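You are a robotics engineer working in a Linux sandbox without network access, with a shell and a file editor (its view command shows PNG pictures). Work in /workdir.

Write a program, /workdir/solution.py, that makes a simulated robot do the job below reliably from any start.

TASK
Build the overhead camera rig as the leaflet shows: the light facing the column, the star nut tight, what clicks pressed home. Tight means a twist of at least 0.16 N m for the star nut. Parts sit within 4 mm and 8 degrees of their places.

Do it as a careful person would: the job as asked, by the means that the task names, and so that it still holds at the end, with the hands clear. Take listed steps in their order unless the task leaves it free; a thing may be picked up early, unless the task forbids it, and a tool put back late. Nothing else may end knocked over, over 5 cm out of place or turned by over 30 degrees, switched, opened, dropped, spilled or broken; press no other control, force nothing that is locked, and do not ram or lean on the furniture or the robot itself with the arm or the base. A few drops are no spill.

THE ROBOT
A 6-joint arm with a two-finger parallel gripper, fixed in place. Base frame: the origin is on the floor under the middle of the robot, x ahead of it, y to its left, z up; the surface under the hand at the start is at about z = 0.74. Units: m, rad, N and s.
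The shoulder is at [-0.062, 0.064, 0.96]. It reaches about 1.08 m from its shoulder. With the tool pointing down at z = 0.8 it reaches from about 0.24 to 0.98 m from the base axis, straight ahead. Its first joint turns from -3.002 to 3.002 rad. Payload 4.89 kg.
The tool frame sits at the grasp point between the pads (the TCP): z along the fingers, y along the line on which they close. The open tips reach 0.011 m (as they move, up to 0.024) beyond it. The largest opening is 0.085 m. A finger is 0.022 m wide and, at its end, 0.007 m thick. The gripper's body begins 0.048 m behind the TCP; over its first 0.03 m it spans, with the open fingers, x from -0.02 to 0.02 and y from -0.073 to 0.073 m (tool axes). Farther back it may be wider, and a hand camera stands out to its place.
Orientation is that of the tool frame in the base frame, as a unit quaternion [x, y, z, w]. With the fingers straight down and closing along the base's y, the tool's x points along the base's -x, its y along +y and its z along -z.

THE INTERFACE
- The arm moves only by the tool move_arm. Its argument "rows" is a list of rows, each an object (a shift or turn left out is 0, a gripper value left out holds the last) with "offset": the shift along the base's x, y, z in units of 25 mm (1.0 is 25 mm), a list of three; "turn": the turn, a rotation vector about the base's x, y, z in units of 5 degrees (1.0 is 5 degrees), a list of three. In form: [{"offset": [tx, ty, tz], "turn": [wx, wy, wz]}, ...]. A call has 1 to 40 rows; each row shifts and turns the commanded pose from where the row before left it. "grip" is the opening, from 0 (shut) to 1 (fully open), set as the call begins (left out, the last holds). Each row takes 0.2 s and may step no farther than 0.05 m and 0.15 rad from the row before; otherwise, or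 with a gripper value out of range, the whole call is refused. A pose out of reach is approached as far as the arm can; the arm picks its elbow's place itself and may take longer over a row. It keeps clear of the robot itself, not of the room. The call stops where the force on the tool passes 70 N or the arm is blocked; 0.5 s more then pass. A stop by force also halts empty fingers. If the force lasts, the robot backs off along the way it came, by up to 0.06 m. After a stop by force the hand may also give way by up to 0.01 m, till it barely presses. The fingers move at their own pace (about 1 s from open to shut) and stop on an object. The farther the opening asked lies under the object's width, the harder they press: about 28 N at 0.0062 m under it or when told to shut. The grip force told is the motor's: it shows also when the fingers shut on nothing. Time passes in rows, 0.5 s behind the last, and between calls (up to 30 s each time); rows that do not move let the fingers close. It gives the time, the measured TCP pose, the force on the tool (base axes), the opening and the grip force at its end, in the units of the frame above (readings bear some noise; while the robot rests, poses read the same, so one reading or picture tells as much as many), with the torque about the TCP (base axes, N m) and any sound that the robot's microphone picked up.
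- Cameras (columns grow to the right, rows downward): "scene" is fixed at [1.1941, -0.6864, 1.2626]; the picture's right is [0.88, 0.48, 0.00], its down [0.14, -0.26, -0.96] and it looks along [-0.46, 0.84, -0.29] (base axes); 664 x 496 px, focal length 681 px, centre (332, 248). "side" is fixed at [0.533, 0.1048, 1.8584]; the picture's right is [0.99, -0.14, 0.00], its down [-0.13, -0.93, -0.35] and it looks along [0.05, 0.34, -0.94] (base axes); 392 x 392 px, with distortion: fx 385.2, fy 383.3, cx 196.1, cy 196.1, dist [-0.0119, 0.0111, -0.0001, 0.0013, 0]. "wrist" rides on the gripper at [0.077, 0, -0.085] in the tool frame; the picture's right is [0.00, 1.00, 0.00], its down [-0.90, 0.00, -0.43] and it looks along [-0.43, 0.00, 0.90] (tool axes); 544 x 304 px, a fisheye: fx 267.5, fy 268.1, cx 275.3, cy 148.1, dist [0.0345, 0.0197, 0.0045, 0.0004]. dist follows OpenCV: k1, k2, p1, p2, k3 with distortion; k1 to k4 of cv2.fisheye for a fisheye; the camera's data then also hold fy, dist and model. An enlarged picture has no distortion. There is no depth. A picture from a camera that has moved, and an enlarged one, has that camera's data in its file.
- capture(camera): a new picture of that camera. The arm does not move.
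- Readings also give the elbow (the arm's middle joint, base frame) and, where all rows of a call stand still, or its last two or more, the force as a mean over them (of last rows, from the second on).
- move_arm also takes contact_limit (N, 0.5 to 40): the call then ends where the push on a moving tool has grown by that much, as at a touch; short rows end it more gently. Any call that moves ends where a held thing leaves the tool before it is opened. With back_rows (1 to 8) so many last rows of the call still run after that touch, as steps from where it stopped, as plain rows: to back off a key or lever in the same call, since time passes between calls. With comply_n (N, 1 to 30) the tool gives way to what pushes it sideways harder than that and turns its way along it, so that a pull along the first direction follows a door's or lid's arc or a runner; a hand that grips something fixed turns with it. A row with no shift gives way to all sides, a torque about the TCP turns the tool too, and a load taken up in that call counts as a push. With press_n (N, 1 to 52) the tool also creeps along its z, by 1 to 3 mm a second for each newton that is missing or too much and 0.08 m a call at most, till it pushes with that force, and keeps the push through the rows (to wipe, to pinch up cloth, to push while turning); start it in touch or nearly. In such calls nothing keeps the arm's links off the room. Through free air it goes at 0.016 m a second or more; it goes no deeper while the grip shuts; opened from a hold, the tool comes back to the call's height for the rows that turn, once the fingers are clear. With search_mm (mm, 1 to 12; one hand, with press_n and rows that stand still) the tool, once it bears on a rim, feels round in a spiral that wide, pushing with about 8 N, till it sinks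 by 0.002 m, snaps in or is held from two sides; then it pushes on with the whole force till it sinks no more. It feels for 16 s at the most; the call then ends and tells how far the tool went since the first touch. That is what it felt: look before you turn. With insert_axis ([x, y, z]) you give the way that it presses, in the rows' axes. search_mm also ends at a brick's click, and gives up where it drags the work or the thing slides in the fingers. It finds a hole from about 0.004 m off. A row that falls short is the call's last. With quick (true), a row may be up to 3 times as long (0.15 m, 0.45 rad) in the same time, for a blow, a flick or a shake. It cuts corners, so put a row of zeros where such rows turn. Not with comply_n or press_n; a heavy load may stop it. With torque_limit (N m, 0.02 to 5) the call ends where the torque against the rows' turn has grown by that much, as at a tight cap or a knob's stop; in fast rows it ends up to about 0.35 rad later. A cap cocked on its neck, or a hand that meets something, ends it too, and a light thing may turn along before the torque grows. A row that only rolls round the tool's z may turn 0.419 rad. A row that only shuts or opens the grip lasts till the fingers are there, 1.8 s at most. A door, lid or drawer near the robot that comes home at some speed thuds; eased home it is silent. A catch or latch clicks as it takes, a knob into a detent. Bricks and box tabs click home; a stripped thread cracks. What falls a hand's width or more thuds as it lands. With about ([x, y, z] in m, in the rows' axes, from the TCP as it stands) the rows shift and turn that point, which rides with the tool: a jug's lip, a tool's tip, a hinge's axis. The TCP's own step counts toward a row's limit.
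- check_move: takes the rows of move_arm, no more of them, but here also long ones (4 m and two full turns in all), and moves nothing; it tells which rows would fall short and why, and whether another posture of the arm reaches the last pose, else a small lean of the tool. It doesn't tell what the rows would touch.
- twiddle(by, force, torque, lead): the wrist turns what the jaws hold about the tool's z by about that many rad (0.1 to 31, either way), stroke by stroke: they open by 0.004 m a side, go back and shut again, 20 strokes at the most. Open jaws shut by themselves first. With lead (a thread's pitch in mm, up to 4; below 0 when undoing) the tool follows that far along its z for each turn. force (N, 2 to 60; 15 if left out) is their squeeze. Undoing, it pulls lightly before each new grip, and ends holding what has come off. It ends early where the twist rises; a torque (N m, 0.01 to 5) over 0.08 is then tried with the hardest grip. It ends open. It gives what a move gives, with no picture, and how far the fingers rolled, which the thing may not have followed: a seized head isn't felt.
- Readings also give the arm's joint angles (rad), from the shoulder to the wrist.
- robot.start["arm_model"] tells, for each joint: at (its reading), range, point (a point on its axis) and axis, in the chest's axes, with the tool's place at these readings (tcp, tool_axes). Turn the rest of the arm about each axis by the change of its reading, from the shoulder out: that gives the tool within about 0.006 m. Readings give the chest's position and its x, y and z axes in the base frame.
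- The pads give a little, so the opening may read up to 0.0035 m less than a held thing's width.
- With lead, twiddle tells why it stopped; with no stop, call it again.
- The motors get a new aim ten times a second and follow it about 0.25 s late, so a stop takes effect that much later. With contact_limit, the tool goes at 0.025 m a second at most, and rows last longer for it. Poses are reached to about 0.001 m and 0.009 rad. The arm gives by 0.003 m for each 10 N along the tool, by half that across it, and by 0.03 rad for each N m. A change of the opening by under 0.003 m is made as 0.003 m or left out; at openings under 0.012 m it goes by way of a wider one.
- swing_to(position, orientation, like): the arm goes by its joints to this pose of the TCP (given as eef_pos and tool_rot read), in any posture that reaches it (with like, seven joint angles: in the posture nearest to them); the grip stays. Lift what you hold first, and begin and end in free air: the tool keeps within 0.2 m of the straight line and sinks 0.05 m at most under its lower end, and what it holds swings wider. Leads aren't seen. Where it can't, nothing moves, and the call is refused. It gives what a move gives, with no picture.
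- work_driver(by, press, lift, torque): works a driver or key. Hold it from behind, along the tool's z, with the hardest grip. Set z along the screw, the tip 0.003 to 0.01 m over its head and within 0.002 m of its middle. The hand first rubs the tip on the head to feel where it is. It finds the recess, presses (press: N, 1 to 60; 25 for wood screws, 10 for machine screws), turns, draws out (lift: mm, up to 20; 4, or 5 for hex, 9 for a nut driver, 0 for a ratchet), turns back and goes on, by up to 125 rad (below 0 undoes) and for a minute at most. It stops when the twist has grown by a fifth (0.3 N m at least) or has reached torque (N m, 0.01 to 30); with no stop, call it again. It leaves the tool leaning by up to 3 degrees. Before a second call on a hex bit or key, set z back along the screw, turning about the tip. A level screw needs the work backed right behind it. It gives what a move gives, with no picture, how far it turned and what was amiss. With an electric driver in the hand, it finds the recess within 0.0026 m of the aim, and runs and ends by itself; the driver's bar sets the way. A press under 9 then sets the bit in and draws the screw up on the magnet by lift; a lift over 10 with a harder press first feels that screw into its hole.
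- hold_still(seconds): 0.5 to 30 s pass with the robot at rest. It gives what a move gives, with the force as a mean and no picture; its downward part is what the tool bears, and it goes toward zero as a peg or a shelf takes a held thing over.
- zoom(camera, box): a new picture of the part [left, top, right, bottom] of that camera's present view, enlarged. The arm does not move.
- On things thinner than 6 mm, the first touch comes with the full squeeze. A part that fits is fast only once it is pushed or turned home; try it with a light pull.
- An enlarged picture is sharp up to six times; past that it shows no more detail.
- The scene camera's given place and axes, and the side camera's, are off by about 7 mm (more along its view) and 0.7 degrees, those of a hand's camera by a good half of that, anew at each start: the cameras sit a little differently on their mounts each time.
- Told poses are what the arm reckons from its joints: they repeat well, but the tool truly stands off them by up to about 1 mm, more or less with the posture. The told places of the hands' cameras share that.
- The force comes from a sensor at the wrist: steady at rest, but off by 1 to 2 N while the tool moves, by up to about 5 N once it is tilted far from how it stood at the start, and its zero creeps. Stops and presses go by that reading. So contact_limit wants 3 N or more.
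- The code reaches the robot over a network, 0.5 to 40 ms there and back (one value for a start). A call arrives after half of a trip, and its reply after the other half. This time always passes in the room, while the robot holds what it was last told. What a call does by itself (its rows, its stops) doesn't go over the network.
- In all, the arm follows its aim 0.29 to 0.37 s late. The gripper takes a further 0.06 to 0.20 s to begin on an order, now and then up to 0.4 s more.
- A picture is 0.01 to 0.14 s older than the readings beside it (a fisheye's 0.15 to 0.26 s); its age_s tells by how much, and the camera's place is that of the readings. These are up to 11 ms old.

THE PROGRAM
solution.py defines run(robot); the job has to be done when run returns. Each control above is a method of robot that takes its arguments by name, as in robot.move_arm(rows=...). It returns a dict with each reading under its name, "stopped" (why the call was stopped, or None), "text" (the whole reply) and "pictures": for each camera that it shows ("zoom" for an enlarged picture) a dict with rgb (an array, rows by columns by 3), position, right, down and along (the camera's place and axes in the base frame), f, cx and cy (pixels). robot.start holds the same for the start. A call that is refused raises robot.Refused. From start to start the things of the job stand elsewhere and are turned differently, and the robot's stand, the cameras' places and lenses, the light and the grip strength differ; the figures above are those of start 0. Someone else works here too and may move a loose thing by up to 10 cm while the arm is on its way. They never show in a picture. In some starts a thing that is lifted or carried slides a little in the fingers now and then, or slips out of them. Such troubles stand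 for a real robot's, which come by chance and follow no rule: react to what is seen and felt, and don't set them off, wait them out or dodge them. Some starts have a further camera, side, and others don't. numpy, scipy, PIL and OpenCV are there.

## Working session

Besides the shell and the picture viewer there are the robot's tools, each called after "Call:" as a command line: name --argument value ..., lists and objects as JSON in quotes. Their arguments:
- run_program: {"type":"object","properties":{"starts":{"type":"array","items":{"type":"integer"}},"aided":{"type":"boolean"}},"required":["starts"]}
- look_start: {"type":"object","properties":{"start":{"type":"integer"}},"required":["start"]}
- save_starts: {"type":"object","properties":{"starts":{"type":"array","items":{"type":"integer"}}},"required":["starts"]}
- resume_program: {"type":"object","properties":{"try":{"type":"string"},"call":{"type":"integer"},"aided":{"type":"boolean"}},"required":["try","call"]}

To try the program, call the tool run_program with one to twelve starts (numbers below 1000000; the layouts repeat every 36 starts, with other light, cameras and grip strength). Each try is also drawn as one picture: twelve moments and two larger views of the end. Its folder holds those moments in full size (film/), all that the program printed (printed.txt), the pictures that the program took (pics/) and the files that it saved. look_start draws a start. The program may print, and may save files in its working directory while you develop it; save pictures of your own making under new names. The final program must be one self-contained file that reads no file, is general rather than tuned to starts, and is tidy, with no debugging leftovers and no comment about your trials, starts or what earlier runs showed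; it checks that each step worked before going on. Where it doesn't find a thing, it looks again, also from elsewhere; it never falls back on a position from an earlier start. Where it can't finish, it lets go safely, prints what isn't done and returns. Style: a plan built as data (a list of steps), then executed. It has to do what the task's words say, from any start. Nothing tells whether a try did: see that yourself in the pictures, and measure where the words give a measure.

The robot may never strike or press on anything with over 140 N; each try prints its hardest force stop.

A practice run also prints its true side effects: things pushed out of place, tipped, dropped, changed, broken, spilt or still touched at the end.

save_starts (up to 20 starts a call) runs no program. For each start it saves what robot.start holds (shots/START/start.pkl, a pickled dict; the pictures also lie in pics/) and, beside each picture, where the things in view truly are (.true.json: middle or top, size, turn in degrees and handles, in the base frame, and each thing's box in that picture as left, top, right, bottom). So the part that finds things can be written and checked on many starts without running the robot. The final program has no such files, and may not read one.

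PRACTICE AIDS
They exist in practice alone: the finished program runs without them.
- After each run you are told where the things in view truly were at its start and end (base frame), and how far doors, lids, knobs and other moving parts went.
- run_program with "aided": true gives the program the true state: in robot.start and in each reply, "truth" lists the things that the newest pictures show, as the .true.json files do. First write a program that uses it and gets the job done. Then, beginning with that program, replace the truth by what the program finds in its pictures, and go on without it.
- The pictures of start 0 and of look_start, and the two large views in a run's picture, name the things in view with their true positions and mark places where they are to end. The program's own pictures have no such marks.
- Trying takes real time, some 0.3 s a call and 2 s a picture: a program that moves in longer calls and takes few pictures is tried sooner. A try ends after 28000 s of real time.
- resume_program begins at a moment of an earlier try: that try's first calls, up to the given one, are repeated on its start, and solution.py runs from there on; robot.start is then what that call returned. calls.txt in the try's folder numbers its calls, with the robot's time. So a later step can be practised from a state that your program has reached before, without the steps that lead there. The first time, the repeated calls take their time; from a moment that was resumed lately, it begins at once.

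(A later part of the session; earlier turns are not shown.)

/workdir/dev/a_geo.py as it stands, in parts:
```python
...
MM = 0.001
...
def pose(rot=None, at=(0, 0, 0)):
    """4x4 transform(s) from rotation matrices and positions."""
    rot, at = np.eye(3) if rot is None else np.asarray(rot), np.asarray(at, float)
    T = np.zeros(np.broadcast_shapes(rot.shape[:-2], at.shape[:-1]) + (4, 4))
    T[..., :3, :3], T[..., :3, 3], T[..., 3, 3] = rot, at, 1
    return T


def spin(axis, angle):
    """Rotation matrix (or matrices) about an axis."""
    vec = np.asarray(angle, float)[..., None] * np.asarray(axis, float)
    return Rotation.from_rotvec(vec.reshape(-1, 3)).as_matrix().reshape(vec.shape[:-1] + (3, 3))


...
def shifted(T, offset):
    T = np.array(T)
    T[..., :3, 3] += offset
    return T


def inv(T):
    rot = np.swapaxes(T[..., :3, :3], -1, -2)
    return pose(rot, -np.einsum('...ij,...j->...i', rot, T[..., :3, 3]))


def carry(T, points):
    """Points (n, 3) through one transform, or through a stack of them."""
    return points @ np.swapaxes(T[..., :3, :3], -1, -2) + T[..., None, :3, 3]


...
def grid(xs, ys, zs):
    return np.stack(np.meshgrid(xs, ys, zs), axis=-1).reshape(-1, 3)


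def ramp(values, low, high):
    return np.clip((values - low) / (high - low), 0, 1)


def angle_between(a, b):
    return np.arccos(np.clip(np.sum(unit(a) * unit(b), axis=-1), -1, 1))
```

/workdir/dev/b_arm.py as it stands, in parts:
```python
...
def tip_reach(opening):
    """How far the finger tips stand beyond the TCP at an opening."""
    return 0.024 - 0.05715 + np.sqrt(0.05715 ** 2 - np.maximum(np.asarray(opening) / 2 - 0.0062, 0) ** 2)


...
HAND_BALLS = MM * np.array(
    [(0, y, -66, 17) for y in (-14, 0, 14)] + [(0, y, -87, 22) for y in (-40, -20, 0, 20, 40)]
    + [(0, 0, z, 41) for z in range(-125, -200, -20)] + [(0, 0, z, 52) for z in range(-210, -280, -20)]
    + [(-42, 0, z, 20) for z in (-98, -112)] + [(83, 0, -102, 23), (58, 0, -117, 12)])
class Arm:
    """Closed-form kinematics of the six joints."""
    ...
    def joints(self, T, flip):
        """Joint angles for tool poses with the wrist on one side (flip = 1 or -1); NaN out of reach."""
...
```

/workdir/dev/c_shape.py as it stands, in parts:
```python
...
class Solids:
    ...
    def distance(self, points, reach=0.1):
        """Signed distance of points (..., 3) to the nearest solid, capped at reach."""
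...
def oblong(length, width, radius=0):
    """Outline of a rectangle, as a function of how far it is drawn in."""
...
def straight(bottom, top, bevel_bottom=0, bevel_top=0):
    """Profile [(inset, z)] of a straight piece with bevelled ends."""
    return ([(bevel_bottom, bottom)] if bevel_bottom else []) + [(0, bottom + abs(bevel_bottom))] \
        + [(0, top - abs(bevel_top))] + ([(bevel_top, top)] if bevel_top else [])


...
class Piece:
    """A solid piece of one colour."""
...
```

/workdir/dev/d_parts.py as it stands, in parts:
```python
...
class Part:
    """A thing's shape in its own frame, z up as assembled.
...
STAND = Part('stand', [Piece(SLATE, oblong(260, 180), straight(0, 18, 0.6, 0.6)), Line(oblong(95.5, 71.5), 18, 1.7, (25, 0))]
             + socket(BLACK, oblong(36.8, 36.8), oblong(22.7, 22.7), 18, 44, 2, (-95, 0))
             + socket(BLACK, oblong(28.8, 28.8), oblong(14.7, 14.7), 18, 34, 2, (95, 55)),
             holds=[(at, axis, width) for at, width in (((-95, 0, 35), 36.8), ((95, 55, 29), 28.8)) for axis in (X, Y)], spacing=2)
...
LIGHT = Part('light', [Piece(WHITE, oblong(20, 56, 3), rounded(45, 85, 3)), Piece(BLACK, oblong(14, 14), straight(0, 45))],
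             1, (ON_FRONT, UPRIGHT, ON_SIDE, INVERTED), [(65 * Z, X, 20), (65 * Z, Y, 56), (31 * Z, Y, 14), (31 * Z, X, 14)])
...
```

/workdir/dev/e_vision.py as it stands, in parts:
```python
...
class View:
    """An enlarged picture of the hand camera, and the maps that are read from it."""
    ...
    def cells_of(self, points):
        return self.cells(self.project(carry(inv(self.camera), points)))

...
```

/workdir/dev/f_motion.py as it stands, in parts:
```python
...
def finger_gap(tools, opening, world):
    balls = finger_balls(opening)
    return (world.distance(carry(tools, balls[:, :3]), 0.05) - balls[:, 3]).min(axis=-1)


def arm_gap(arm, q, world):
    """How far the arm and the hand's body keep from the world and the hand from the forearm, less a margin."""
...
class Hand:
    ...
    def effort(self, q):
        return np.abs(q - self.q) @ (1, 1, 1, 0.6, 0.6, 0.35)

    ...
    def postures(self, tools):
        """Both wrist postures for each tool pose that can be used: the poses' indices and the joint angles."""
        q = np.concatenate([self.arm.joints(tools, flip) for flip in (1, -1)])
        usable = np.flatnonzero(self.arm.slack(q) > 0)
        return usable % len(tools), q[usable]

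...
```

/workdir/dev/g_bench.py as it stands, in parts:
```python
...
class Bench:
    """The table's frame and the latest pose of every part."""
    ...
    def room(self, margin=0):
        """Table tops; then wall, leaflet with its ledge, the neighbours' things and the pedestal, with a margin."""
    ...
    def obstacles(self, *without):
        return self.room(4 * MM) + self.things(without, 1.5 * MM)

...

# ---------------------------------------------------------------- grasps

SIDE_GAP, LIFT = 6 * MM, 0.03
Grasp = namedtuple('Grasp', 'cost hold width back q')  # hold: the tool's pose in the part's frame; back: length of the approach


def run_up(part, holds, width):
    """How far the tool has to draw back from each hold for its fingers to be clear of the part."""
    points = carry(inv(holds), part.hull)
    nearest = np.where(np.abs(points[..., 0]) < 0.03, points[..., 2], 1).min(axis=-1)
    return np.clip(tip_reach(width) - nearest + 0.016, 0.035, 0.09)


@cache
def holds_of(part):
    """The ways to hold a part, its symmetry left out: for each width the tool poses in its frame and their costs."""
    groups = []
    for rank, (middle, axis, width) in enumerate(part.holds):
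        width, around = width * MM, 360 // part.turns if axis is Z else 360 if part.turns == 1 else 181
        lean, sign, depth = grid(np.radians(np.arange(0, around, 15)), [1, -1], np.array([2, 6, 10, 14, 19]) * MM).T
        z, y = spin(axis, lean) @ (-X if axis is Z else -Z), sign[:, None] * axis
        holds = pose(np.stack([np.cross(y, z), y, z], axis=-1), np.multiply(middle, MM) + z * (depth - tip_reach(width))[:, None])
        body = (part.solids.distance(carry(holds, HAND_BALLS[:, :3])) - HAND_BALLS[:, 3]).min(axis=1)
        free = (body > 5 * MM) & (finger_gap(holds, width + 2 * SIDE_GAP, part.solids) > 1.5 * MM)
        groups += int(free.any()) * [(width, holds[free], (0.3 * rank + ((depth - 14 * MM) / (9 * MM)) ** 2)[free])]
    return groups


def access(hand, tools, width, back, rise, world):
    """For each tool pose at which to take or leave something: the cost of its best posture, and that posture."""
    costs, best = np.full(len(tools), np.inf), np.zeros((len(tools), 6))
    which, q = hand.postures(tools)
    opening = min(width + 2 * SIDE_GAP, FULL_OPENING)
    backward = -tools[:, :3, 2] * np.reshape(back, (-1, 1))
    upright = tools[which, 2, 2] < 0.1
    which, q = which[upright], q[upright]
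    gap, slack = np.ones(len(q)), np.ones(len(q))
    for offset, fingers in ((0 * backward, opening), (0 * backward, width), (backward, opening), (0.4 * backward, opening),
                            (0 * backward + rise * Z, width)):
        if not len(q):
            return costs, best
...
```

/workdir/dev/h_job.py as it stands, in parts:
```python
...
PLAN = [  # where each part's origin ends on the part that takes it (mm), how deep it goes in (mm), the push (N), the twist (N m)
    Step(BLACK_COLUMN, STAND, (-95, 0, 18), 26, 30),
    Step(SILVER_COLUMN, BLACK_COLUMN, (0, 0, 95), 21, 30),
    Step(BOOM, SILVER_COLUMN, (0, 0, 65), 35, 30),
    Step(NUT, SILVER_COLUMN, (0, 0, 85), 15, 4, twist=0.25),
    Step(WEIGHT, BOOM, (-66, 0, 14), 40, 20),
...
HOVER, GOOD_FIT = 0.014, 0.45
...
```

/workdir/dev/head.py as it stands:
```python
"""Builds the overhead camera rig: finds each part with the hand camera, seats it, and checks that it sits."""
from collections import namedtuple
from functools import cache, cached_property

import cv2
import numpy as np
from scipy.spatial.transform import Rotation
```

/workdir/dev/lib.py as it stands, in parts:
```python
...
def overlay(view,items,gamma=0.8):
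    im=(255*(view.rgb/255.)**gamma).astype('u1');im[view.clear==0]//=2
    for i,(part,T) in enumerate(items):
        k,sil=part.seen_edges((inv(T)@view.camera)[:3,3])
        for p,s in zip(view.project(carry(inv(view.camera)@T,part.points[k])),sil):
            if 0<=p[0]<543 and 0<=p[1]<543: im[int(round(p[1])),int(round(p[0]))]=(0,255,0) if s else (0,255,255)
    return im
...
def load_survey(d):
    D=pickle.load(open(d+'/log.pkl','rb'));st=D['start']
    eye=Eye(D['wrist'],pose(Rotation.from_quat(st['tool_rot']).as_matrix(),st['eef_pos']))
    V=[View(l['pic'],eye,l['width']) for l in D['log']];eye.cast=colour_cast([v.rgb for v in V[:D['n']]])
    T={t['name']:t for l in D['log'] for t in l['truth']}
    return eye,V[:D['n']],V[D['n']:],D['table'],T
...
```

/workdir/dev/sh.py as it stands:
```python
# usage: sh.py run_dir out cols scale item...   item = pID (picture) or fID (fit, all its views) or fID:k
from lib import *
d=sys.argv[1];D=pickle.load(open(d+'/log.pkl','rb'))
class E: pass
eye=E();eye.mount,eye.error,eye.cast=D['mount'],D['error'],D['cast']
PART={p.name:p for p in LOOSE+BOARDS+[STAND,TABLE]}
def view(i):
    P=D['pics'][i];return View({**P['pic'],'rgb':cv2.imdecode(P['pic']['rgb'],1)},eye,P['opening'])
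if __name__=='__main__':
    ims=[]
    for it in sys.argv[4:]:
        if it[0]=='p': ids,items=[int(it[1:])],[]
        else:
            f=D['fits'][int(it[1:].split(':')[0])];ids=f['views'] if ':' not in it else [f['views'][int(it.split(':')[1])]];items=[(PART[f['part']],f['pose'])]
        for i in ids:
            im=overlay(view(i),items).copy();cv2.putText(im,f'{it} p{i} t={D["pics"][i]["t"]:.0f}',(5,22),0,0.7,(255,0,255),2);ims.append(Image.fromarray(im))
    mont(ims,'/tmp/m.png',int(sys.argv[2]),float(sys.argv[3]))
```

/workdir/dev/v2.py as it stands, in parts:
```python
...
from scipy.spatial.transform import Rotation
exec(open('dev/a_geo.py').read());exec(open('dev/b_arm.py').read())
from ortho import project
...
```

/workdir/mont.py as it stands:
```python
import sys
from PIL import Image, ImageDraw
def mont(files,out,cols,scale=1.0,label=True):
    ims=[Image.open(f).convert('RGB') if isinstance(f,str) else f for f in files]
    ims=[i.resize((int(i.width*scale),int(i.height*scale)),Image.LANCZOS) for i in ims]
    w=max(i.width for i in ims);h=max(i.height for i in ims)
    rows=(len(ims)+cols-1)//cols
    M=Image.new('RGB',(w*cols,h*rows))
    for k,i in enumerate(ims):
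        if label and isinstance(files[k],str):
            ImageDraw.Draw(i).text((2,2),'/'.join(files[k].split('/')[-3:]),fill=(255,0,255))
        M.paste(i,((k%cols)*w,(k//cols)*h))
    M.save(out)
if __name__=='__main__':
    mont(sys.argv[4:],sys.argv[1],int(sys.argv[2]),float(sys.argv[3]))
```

View /tmp/m.png

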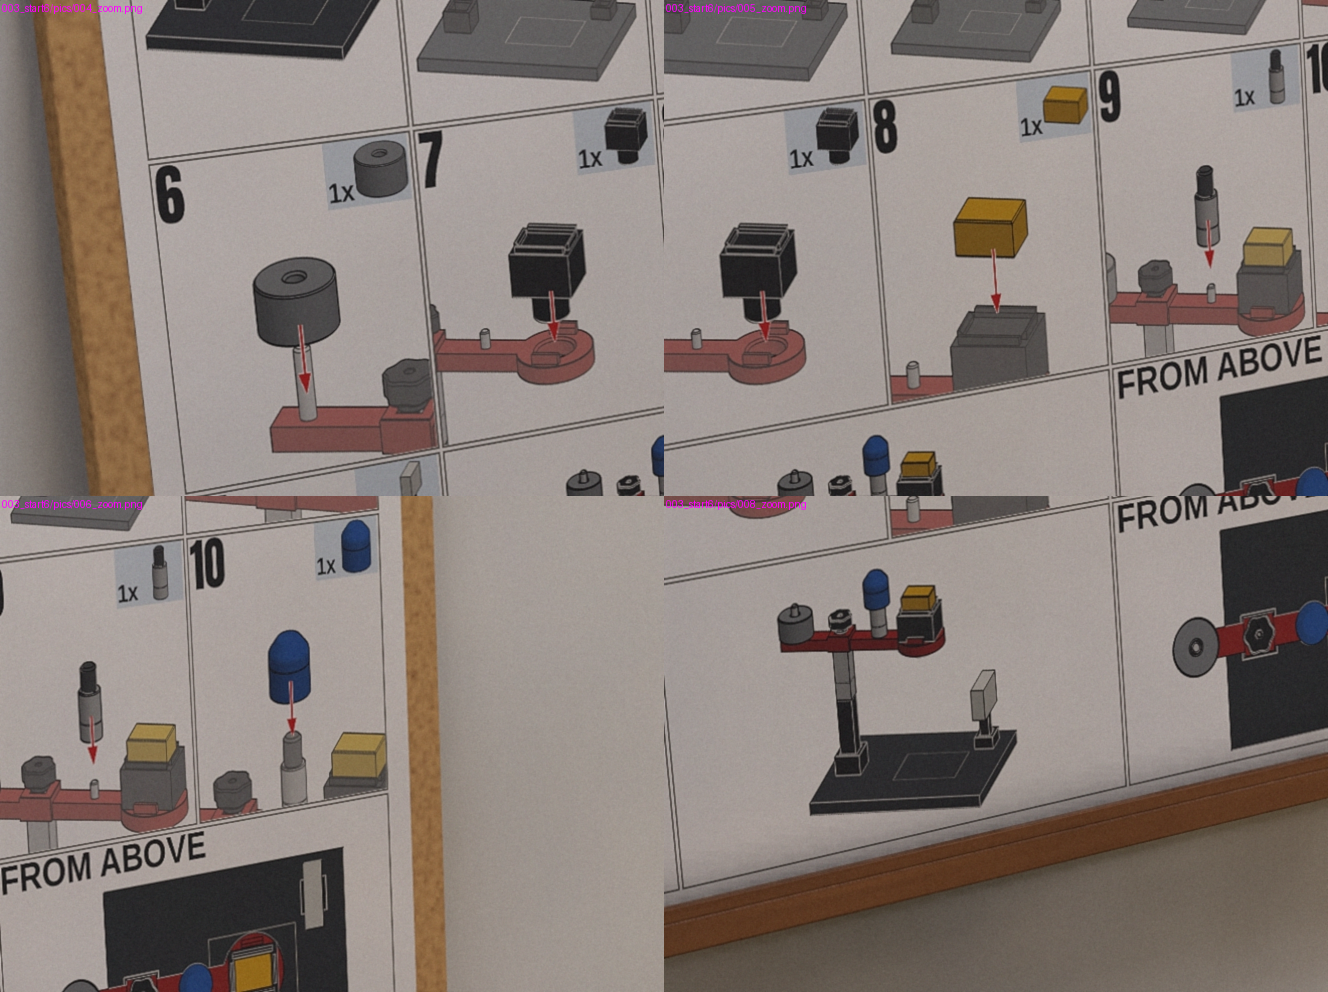

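```bash
cd /workdir && python3 - <<'E'
p='dev/g_bench.py';s=open(p).read()
a=s.index("# ---------------------------------------------------------------- grasps")
s=s[:a]+'''# ---------------------------------------------------------------- grasps

SIDE_GAP, LIFT = 3 * MM, 0.025
Holds = namedtuple('Holds', 'poses widths backs costs')  # poses: of the tool in the part's frame; backs: lengths of the approach
Reach = namedtuple('Reach', 'costs poses q')  # for each hold: its cost at some place, its best equal and the posture


def run_up(part, holds, widths):
    """How far the tool has to draw back from each hold for its fingers to be clear of the part."""
    points = carry(inv(holds), part.hull)
    nearest = np.where(np.abs(points[..., 0]) < 0.03, points[..., 2], 1).min(axis=-1)
    return np.clip(tip_reach(widths) - nearest + 0.016, 0.035, 0.09)


@cache
def holds_of(part):
    """The ways to hold a part, its symmetry left out."""
    groups = []
    for rank, (middle, axis, width) in enumerate(part.holds):
        width, around = width * MM, 360 // part.turns if axis is Z else 360 if part.turns == 1 else 181
        lean, sign, depth = grid(np.radians(np.arange(0, around, 15)), [1, -1], np.array([2, 6, 10, 15]) * MM).T
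        z, y = spin(axis, lean) @ (-X if axis is Z else -Z), sign[:, None] * axis
        holds = pose(np.stack([np.cross(y, z), y, z], axis=-1), np.multiply(middle, MM) + z * (depth - tip_reach(width))[:, None])
        body = (part.solids.distance(carry(holds, HAND_BALLS[:, :3])) - HAND_BALLS[:, 3]).min(axis=1)
        free = (body > 5 * MM) & (finger_gap(holds, width + 4 * SIDE_GAP, part.solids) > 1.5 * MM)
        costs = 0.3 * rank + ((depth - 15 * MM) / (10 * MM)) ** 2
        groups.append((holds[free], np.full(free.sum(), width), run_up(part, holds[free], width), costs[free]))
    return Holds(*map(np.concatenate, zip(*groups)))


def access(hand, tools, width, back, rise, world):
    """For each tool pose at which to take or leave something: the cost of its best posture, and that posture."""
    costs, best = np.full(len(tools), np.inf), np.zeros((len(tools), 6))
    which = np.flatnonzero(tools[:, 2, 2] < 0.1)
    usable, q = hand.postures(tools[which])
    which, opening, backward = which[usable], width + 2 * SIDE_GAP, -tools[:, :3, 2] * np.reshape(back, (-1, 1))
    gap, slack = np.ones(len(q)), np.ones(len(q))
    for share, lift, fingers in ((0, 0, opening), (0, 0, width), (1, 0, opening), (0.4, 0, opening), (0, rise, width)):
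        if not len(q):
            return costs, best
        there = shifted(tools[which], share * backward[which] + lift * Z)
        posture = hand.arm.joints(there, np.sign(q[:, 4]))
        slack = np.where(np.abs(posture - q).max(axis=1) < 0.8, np.minimum(slack, hand.arm.slack(posture)), -1)
        body = arm_gap(hand.arm, np.where(slack[:, None] > 0, posture, q), world)
        gap = np.minimum(gap, np.minimum(finger_gap(there, fingers, world), body / 2))
        keep = (gap > 0.5 * MM) & (slack > 0)
        which, q, gap, slack = which[keep], q[keep], gap[keep], slack[keep]
    lean = angle_between(tools[which, :3, 2], -Z)
    cost = 2.5 * ramp(gap, 6 * MM, 0) ** 2 + 2 * ramp(slack, 0.25, 0) + 0.6 * lean ** 2 + 0.05 * hand.effort(q) + 0.3 * (q[:, 4] < 0)
    order = np.argsort(-cost)
    costs[which[order]], best[which[order]] = cost[order], q[order]
    return costs, best


def reach(hand, part, T, rise, world, wanted=True):
    """How well each of the part's holds, or each of the wanted ones, can be used on the part at pose T."""
    holds = holds_of(part)
    equals = part.symmetries[None] @ holds.poses[:, None]
    costs, q = np.full(equals.shape[:2], np.inf), np.zeros(equals.shape[:2] + (6,))
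    for width in np.unique(holds.widths):
        group = (holds.widths == width) & wanted
        found = access(hand, T @ equals[group].reshape(-1, 4, 4), width, np.repeat(holds.backs[group], part.turns), rise, world)
        costs[group], q[group] = found[0].reshape(-1, part.turns), found[1].reshape(-1, part.turns, 6)
    best = np.arange(len(costs)), costs.argmin(axis=1)
    return Reach(costs[best] + holds.costs / 2, equals[best], q[best])
'''
open(p,'w').write(s)
p='dev/a_geo.py';s=open(p).read()
s=s.replace("""    return Rotation.from_rotvec(vec.reshape(-1, 3)).as_matrix().reshape(vec.shape[:-1] + (3, 3))""","""    size = np.linalg.norm(vec, axis=-1)[..., None, None]
    cross = np.cross(np.eye(3), vec[..., None, :])
    return np.eye(3) + np.sinc(size / np.pi) * cross + np.sinc(size / 2 / np.pi) ** 2 / 2 * cross @ cross""")
open(p,'w').write(s)
E
cat > dev/q.py <<'E'
from lib import *
print(np.abs(spin([.3,.2,.5],np.array([.7,2.]))-Rotation.from_rotvec(np.outer([.7,2],[.3,.2,.5])).as_matrix()).max(), spin(Z,np.zeros(0)).shape)
class H(Hand):
    def __init__(s): s.arm=Arm(pickle.load(open('shots/0/start.pkl','rb')));s.q=np.array([.7,.3,1.6,1.8,1.57,0])
h=H();d=float(sys.argv[1]);R=spin(Z,np.radians(-45));table=pose(R,R@np.array([0,d,0.74]))
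for yaw in (-8,0,8,45,90,135,180,-135,-90,-45):
  for y in ((-.097,-.115,-.135) if abs(yaw)<10 else (-.16,-.19,-.22)):
    bench=Bench(table,h.arm.base);bench.poses[STAND]=table@pose(spin(Z,np.radians(yaw)),(0,y,0));out=[];t=time.time()
    for step in PLAN:
        seat=bench.poses[step.onto]@pose(None,np.array(step.at)*MM)
        r=reach(h,step.part,seat,step.depth*MM+HOVER,bench.obstacles());k=r.costs.argmin()
        clear=bench.room().distance(carry(shifted(seat,(0,0,step.depth*MM+HOVER)),step.part.hull)).min()
        out.append(f'{step.part.name[:4]} {r.costs[k]:.1f}'+('!' if clear<0.01 else ''))
        if step.part is LIGHT: out.append(str([round(float(r.costs[holds_of(LIGHT).widths==w].min()),1) for w in (.02,.056,.014)]))
        bench.poses[step.part]=seat;bench.rig.append(step.part)
    print(yaw,y,' '.join(out),f'{time.time()-t:.0f}s',flush=True)
E
python3 dev/q.py 0.824 > /tmp/a.txt & python3 dev/q.py 0.925 > /tmp/b.txt; wait; cat /tmp/a.txt; echo; head -9 /tmp/b.txt
```

```text
1.1102230246251565e-16 (0, 3, 3)
-8 -0.097 blac 0.1 silv 0.1 boom 0.2 star 0.3 coun 0.1 came 0.2 batt 0.9 micr 0.0 wind 0.0 ligh 1.5! [1.5, inf, 2.5] 1s
-8 -0.115 blac 0.1 silv 0.0 boom 0.1 star 0.3 coun 0.1 came 0.1 batt 0.9 micr 0.0 wind 0.0 ligh 1.5! [1.5, inf, 2.5] 1s
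-8 -0.135 blac 0.0 silv 0.0 boom 0.1 star 0.3 coun 0.1 came 0.1 batt 0.9 micr 0.0 wind 0.0 ligh 1.5 [1.5, inf, 2.5] 1s
0 -0.097 blac 0.1 silv 0.0 boom 0.1 star 0.3 coun 0.1 came 0.2 batt 0.9 micr 0.0 wind 0.0 ligh 1.7! [1.7, inf, 2.5] 1s
0 -0.115 blac 0.0 silv 0.0 boom 0.1 star 0.3 coun 0.1 came 0.2 batt 0.9 micr 0.0 wind 0.0 ligh 1.5! [1.5, inf, 2.5] 1s
0 -0.135 blac 0.0 silv 0.0 boom 0.1 star 0.3 coun 0.1 came 0.1 batt 0.9 micr 0.0 wind 0.0 ligh 1.5! [1.5, inf, 2.5] 1s
8 -0.097 blac 0.1 silv 0.0 boom 0.1 star 0.3 coun 0.1 came 0.2 batt 0.9 micr 0.0 wind 0.0 ligh 2.5! [3.5, inf, 2.5] 1s
8 -0.115 blac 0.0 silv 0.0 boom 0.1 star 0.3 coun 0.1 came 0.2 batt 0.9 micr 0.0 wind 0.0 ligh 1.6! [1.6, inf, 2.5] 1s
8 -0.135 blac 0.0 silv 0.0 boom 0.1 star 0.2 coun 0.0 came 0.1 batt 0.9 micr 0.0 wind 0.0 ligh 1.5! [1.5, inf, 2.5] 1s
45 -0.16 blac 0.1 silv 0.0 boom 0.1 star 0.2 coun 0.0 came 0.2 batt 0.9 micr 0.0 wind 0.0 ligh 2.2! [4.2, inf, 2.2] 1s
45 -0.19 blac 0.1 silv 0.0 boom 0.1 star 0.2 coun 0.1 came 0.2 batt 0.9 micr 0.0 wind 0.0 ligh 2.2 [3.2, inf, 2.2] 1s
45 -0.22 blac 0.1 silv 0.1 boom 0.1 star 0.3 coun 0.1 came 0.2 batt 0.9 micr 0.0 wind 0.0 ligh 1.6 [1.6, 2.7, 2.2] 1s
90 -0.16 blac 0.0 silv 0.0 boom 0.1 star 0.2 coun 0.1 came 0.2 batt 0.9 micr 0.0 wind 0.0 ligh inf [inf, inf, inf] 1s
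90 -0.19 blac 0.1 silv 0.1 boom 0.1 star 0.3 coun 0.1 came 0.2 batt 0.9 micr 0.0 wind 0.0 ligh inf [inf, inf, inf] 1s
90 -0.22 blac 0.1 silv 0.1 boom 0.1 star 0.3 coun 0.1 came 0.2 batt 0.9 micr 0.0 wind 0.0 ligh 1.1 [1.1, inf, 2.1] 1s
135 -0.16 blac 0.1 silv 0.0 boom 0.1 star 0.3 coun 0.1 came 0.2 batt 0.9 micr 0.0 wind 0.0 ligh 0.3 [0.3, 1.3, 1.6] 1s
135 -0.19 blac 0.1 silv 0.1 boom 0.1 star 0.3 coun 0.1 came 0.1 batt 0.9 micr 0.0 wind 0.0 ligh 0.3 [0.3, 0.7, 1.6] 2s
135 -0.22 blac 0.1 silv 0.1 boom 0.1 star 0.3 coun 0.1 came 0.2 batt 0.9 micr 0.0 wind 0.0 ligh 0.3 [0.3, 0.4, 1.6] 2s
180 -0.16 blac 0.0 silv 0.0 boom 0.1 star 0.2 coun 0.0 came 0.1 batt 0.9 micr 0.0 wind 0.0 ligh 0.1 [0.1, 0.3, 1.6] 1s
180 -0.19 blac 0.1 silv 0.0 boom 0.1 star 0.3 coun 0.0 came 0.1 batt 0.9 micr 0.0 wind 0.0 ligh 0.1 [0.1, 0.3, 1.6] 1s
180 -0.22 blac 0.1 silv 0.0 boom 0.1 star 0.3 coun 0.1 came 0.1 batt 0.9 micr 0.0 wind 0.0 ligh 0.1 [0.1, 0.3, 1.6] 1s
-135 -0.16 blac 0.2 silv 0.0 boom 0.1 star 0.2 coun 0.2 came 0.2 batt 0.9 micr 0.0 wind 0.0 ligh 0.1 [0.1, 0.3, 1.6] 1s
-135 -0.19 blac 0.0 silv 0.0 boom 0.1 star 0.2 coun 0.0 came 0.2 batt 0.9 micr 0.0 wind 0.0 ligh 0.1 [0.1, 0.3, 1.6] 1s
-135 -0.22 blac 0.0 silv 0.0 boom 0.1 star 0.2 coun 0.0 came 0.2 batt 0.9 micr 0.0 wind 0.0 ligh 0.1 [0.1, 0.3, 1.6] 1s
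-90 -0.16 blac 0.4! silv 0.8! boom 0.3! star 0.5 coun inf! came 0.2 batt 0.9 micr 0.0 wind 0.0 ligh 0.1 [0.1, 0.3, 1.5] 1s
-90 -0.19 blac 0.1 silv 0.0 boom 0.1! star 0.2 coun 1.7! came 0.2 batt 0.9 micr 0.0 wind 0.0 ligh 0.1 [0.1, 0.3, 1.6] 1s
-90 -0.22 blac 0.0 silv 0.0 boom 0.1 star 0.2 coun 0.1 came 0.2 batt 0.9 micr 0.0 wind 0.0 ligh 0.1 [0.1, 0.3, 1.6] 1s
-45 -0.16 blac 0.3 silv 0.0 boom 0.1 star 0.2 coun 0.2 came 0.2 batt 0.9 micr 0.0 wind 0.0 ligh 0.1 [0.1, 0.3, 2.2] 1s
-45 -0.19 blac 0.0 silv 0.0 boom 0.1 star 0.2 coun 0.1 came 0.2 batt 0.9 micr 0.0 wind 0.0 ligh 0.1 [0.1, 0.3, 1.5] 1s
-45 -0.22 blac 0.0 silv 0.0 boom 0.1 star 0.2 coun 0.0 came 0.2 batt 0.9 micr 0.0 wind 0.0 ligh 0.1 [0.1, 0.3, 1.5] 1s

1.1102230246251565e-16 (0, 3, 3)
-8 -0.097 blac 0.1 silv 0.1 boom 0.2 star 0.3 coun 0.1 came 0.2 batt 0.9 micr 0.1 wind 0.1 ligh 1.5! [1.5, inf, 2.5] 1s
-8 -0.115 blac 0.1 silv 0.1 boom 0.2 star 0.3 coun 0.1 came 0.2 batt 0.9 micr 0.1 wind 0.1 ligh 1.5! [1.5, inf, 2.5] 1s
-8 -0.135 blac 0.1 silv 0.1 boom 0.1 star 0.3 coun 0.1 came 0.2 batt 0.9 micr 0.1 wind 0.0 ligh 1.5 [1.5, inf, 2.5] 1s
0 -0.097 blac 0.1 silv 0.1 boom 0.2 star 0.3 coun 0.1 came 0.2 batt 0.9 micr 0.1 wind 0.1 ligh 1.7! [1.7, inf, 2.5] 1s
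0 -0.115 blac 0.1 silv 0.1 boom 0.2 star 0.3 coun 0.1 came 0.2 batt 0.9 micr 0.1 wind 0.1 ligh 1.5! [1.5, inf, 2.5] 1s
0 -0.135 blac 0.1 silv 0.0 boom 0.1 star 0.3 coun 0.1 came 0.2 batt 0.9 micr 0.1 wind 0.0 ligh 1.5! [1.5, inf, 2.5] 1s
8 -0.097 blac 0.1 silv 0.1 boom 0.1 star 0.3 coun 0.1 came 0.2 batt 0.9 micr 0.1 wind 0.1 ligh 2.5! [3.5, inf, 2.5] 1s
8 -0.115 blac 0.1 silv 0.1 boom 0.1 star 0.3 coun 0.1 came 0.2 batt 0.9 micr 0.1 wind 0.1 ligh 1.6! [1.6, inf, 2.5] 1s
```

```bash
cd /workdir && cat > dev/q.py <<'E'
import sys;sys.argv=['','runs/013_start0']
from sh import *
L=Part('ledge',[Piece(TEAK,oblong(480,65),straight(135,170),(0,-12.5))],spacing=2)
c=[]
for i in range(len(D['pics'])):
    v=view(i);p=carry(D['table'],grid(np.linspace(-.24,.24,40),[-.045],[.14]));n=v.clear[v.cells_of(p)].sum()*(carry(inv(v.camera),p)[:,2]>0).all()
    e=(inv(D['table'])@v.camera)[:3,3]
    if n>5: c.append((e[2],i,n,e))
c.sort();print([(i,int(n),(e*1e3).round().tolist()) for _,i,n,e in c[:14]])
mont([Image.fromarray(overlay(view(i),[(L,D['table'])])) for _,i,n,e in c[:6]],'/tmp/m.png',3,0.8)
E
python3 dev/q.py
```

```text
[(8, 12, [59.0, -201.0, 234.0]), (7, 12, [-87.0, -189.0, 236.0]), (9, 10, [212.0, -80.0, 259.0]), (27, 11, [-115.0, -178.0, 260.0]), (10, 8, [17.0, -73.0, 264.0]), (31, 8, [-65.0, -216.0, 284.0]), (39, 15, [-236.0, -103.0, 285.0]), (40, 9, [-155.0, -211.0, 287.0]), (56, 8, [-93.0, -215.0, 294.0]), (65, 23, [-346.0, -140.0, 295.0]), (66, 22, [-347.0, -136.0, 298.0]), (47, 21, [-240.0, -103.0, 298.0]), (28, 9, [-110.0, -192.0, 300.0]), (29, 7, [-3.0, -109.0, 301.0])]
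```

View /tmp/m.png

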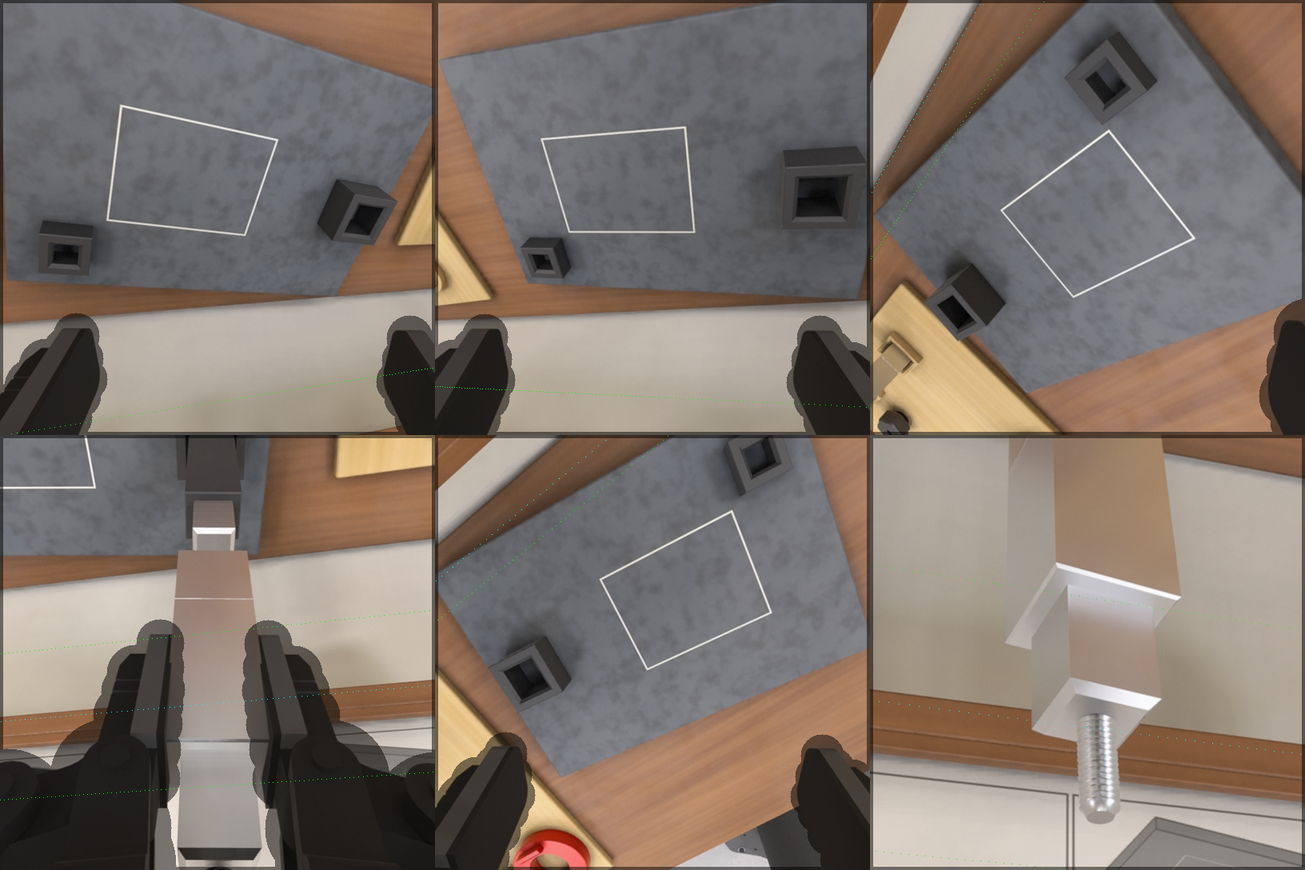

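```bash
cd /workdir && cat > dev/q.py <<'E'
from lib import *
ys,zs=np.arange(-.07,.04,.001),np.arange(.09,.21,.001);ims=[]
for d in ('runs/013_start0','runs/011_start4','runs/011_start2'):
    D=pickle.load(open(d+'/log.pkl','rb'))
    class E: pass
    eye=E();eye.mount,eye.error,eye.cast=D['mount'],D['error'],D['cast'];acc=np.zeros((len(zs),len(ys)));n=0
    for P in D['pics']:
        v=View({**P['pic'],'rgb':cv2.imdecode(P['pic']['rgb'],1)},eye,P['opening'])
        rgb=cv2.GaussianBlur(v.rgb,(0,0),1)/eye.cast+12;white=(np.abs(np.log(rgb[...,0]/rgb[...,2]))<0.3)&(rgb[...,1]>110)
        cnt=np.zeros(acc.shape);tot=cnt+0
        for x in np.linspace(-.2,.2,21):
            p=carry(D['table'],np.stack(np.broadcast_arrays(x,ys[None],zs[:,None]),-1));c=v.cells_of(p);ok=v.clear[c]*(carry(inv(v.camera),p)[...,2]>0.02)
            cnt+=white[c]*ok;tot+=ok
        acc+=(cnt>0.6*tot)&(tot>=3)
    im=cv2.resize(np.uint8(np.clip(np.sqrt(acc)*70,0,255))[::-1],None,fx=4,fy=4,interpolation=0);im=np.dstack([im]*3)
    for y in range(-60,40,10): cv2.line(im,((y+70)*4,0),((y+70)*4,480),(0,90,0));cv2.putText(im,str(y),((y+70)*4,12),0,.35,(255,255,0))
    for z in range(100,210,10): cv2.line(im,(0,(210-z)*4),(440,(210-z)*4),(0,90,0));cv2.putText(im,str(z),(0,(210-z)*4),0,.35,(255,255,0))
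    ims.append(Image.fromarray(im))
mont(ims,'/tmp/m.png',3)
E
python3 dev/q.py
```

```text
(no output)
```

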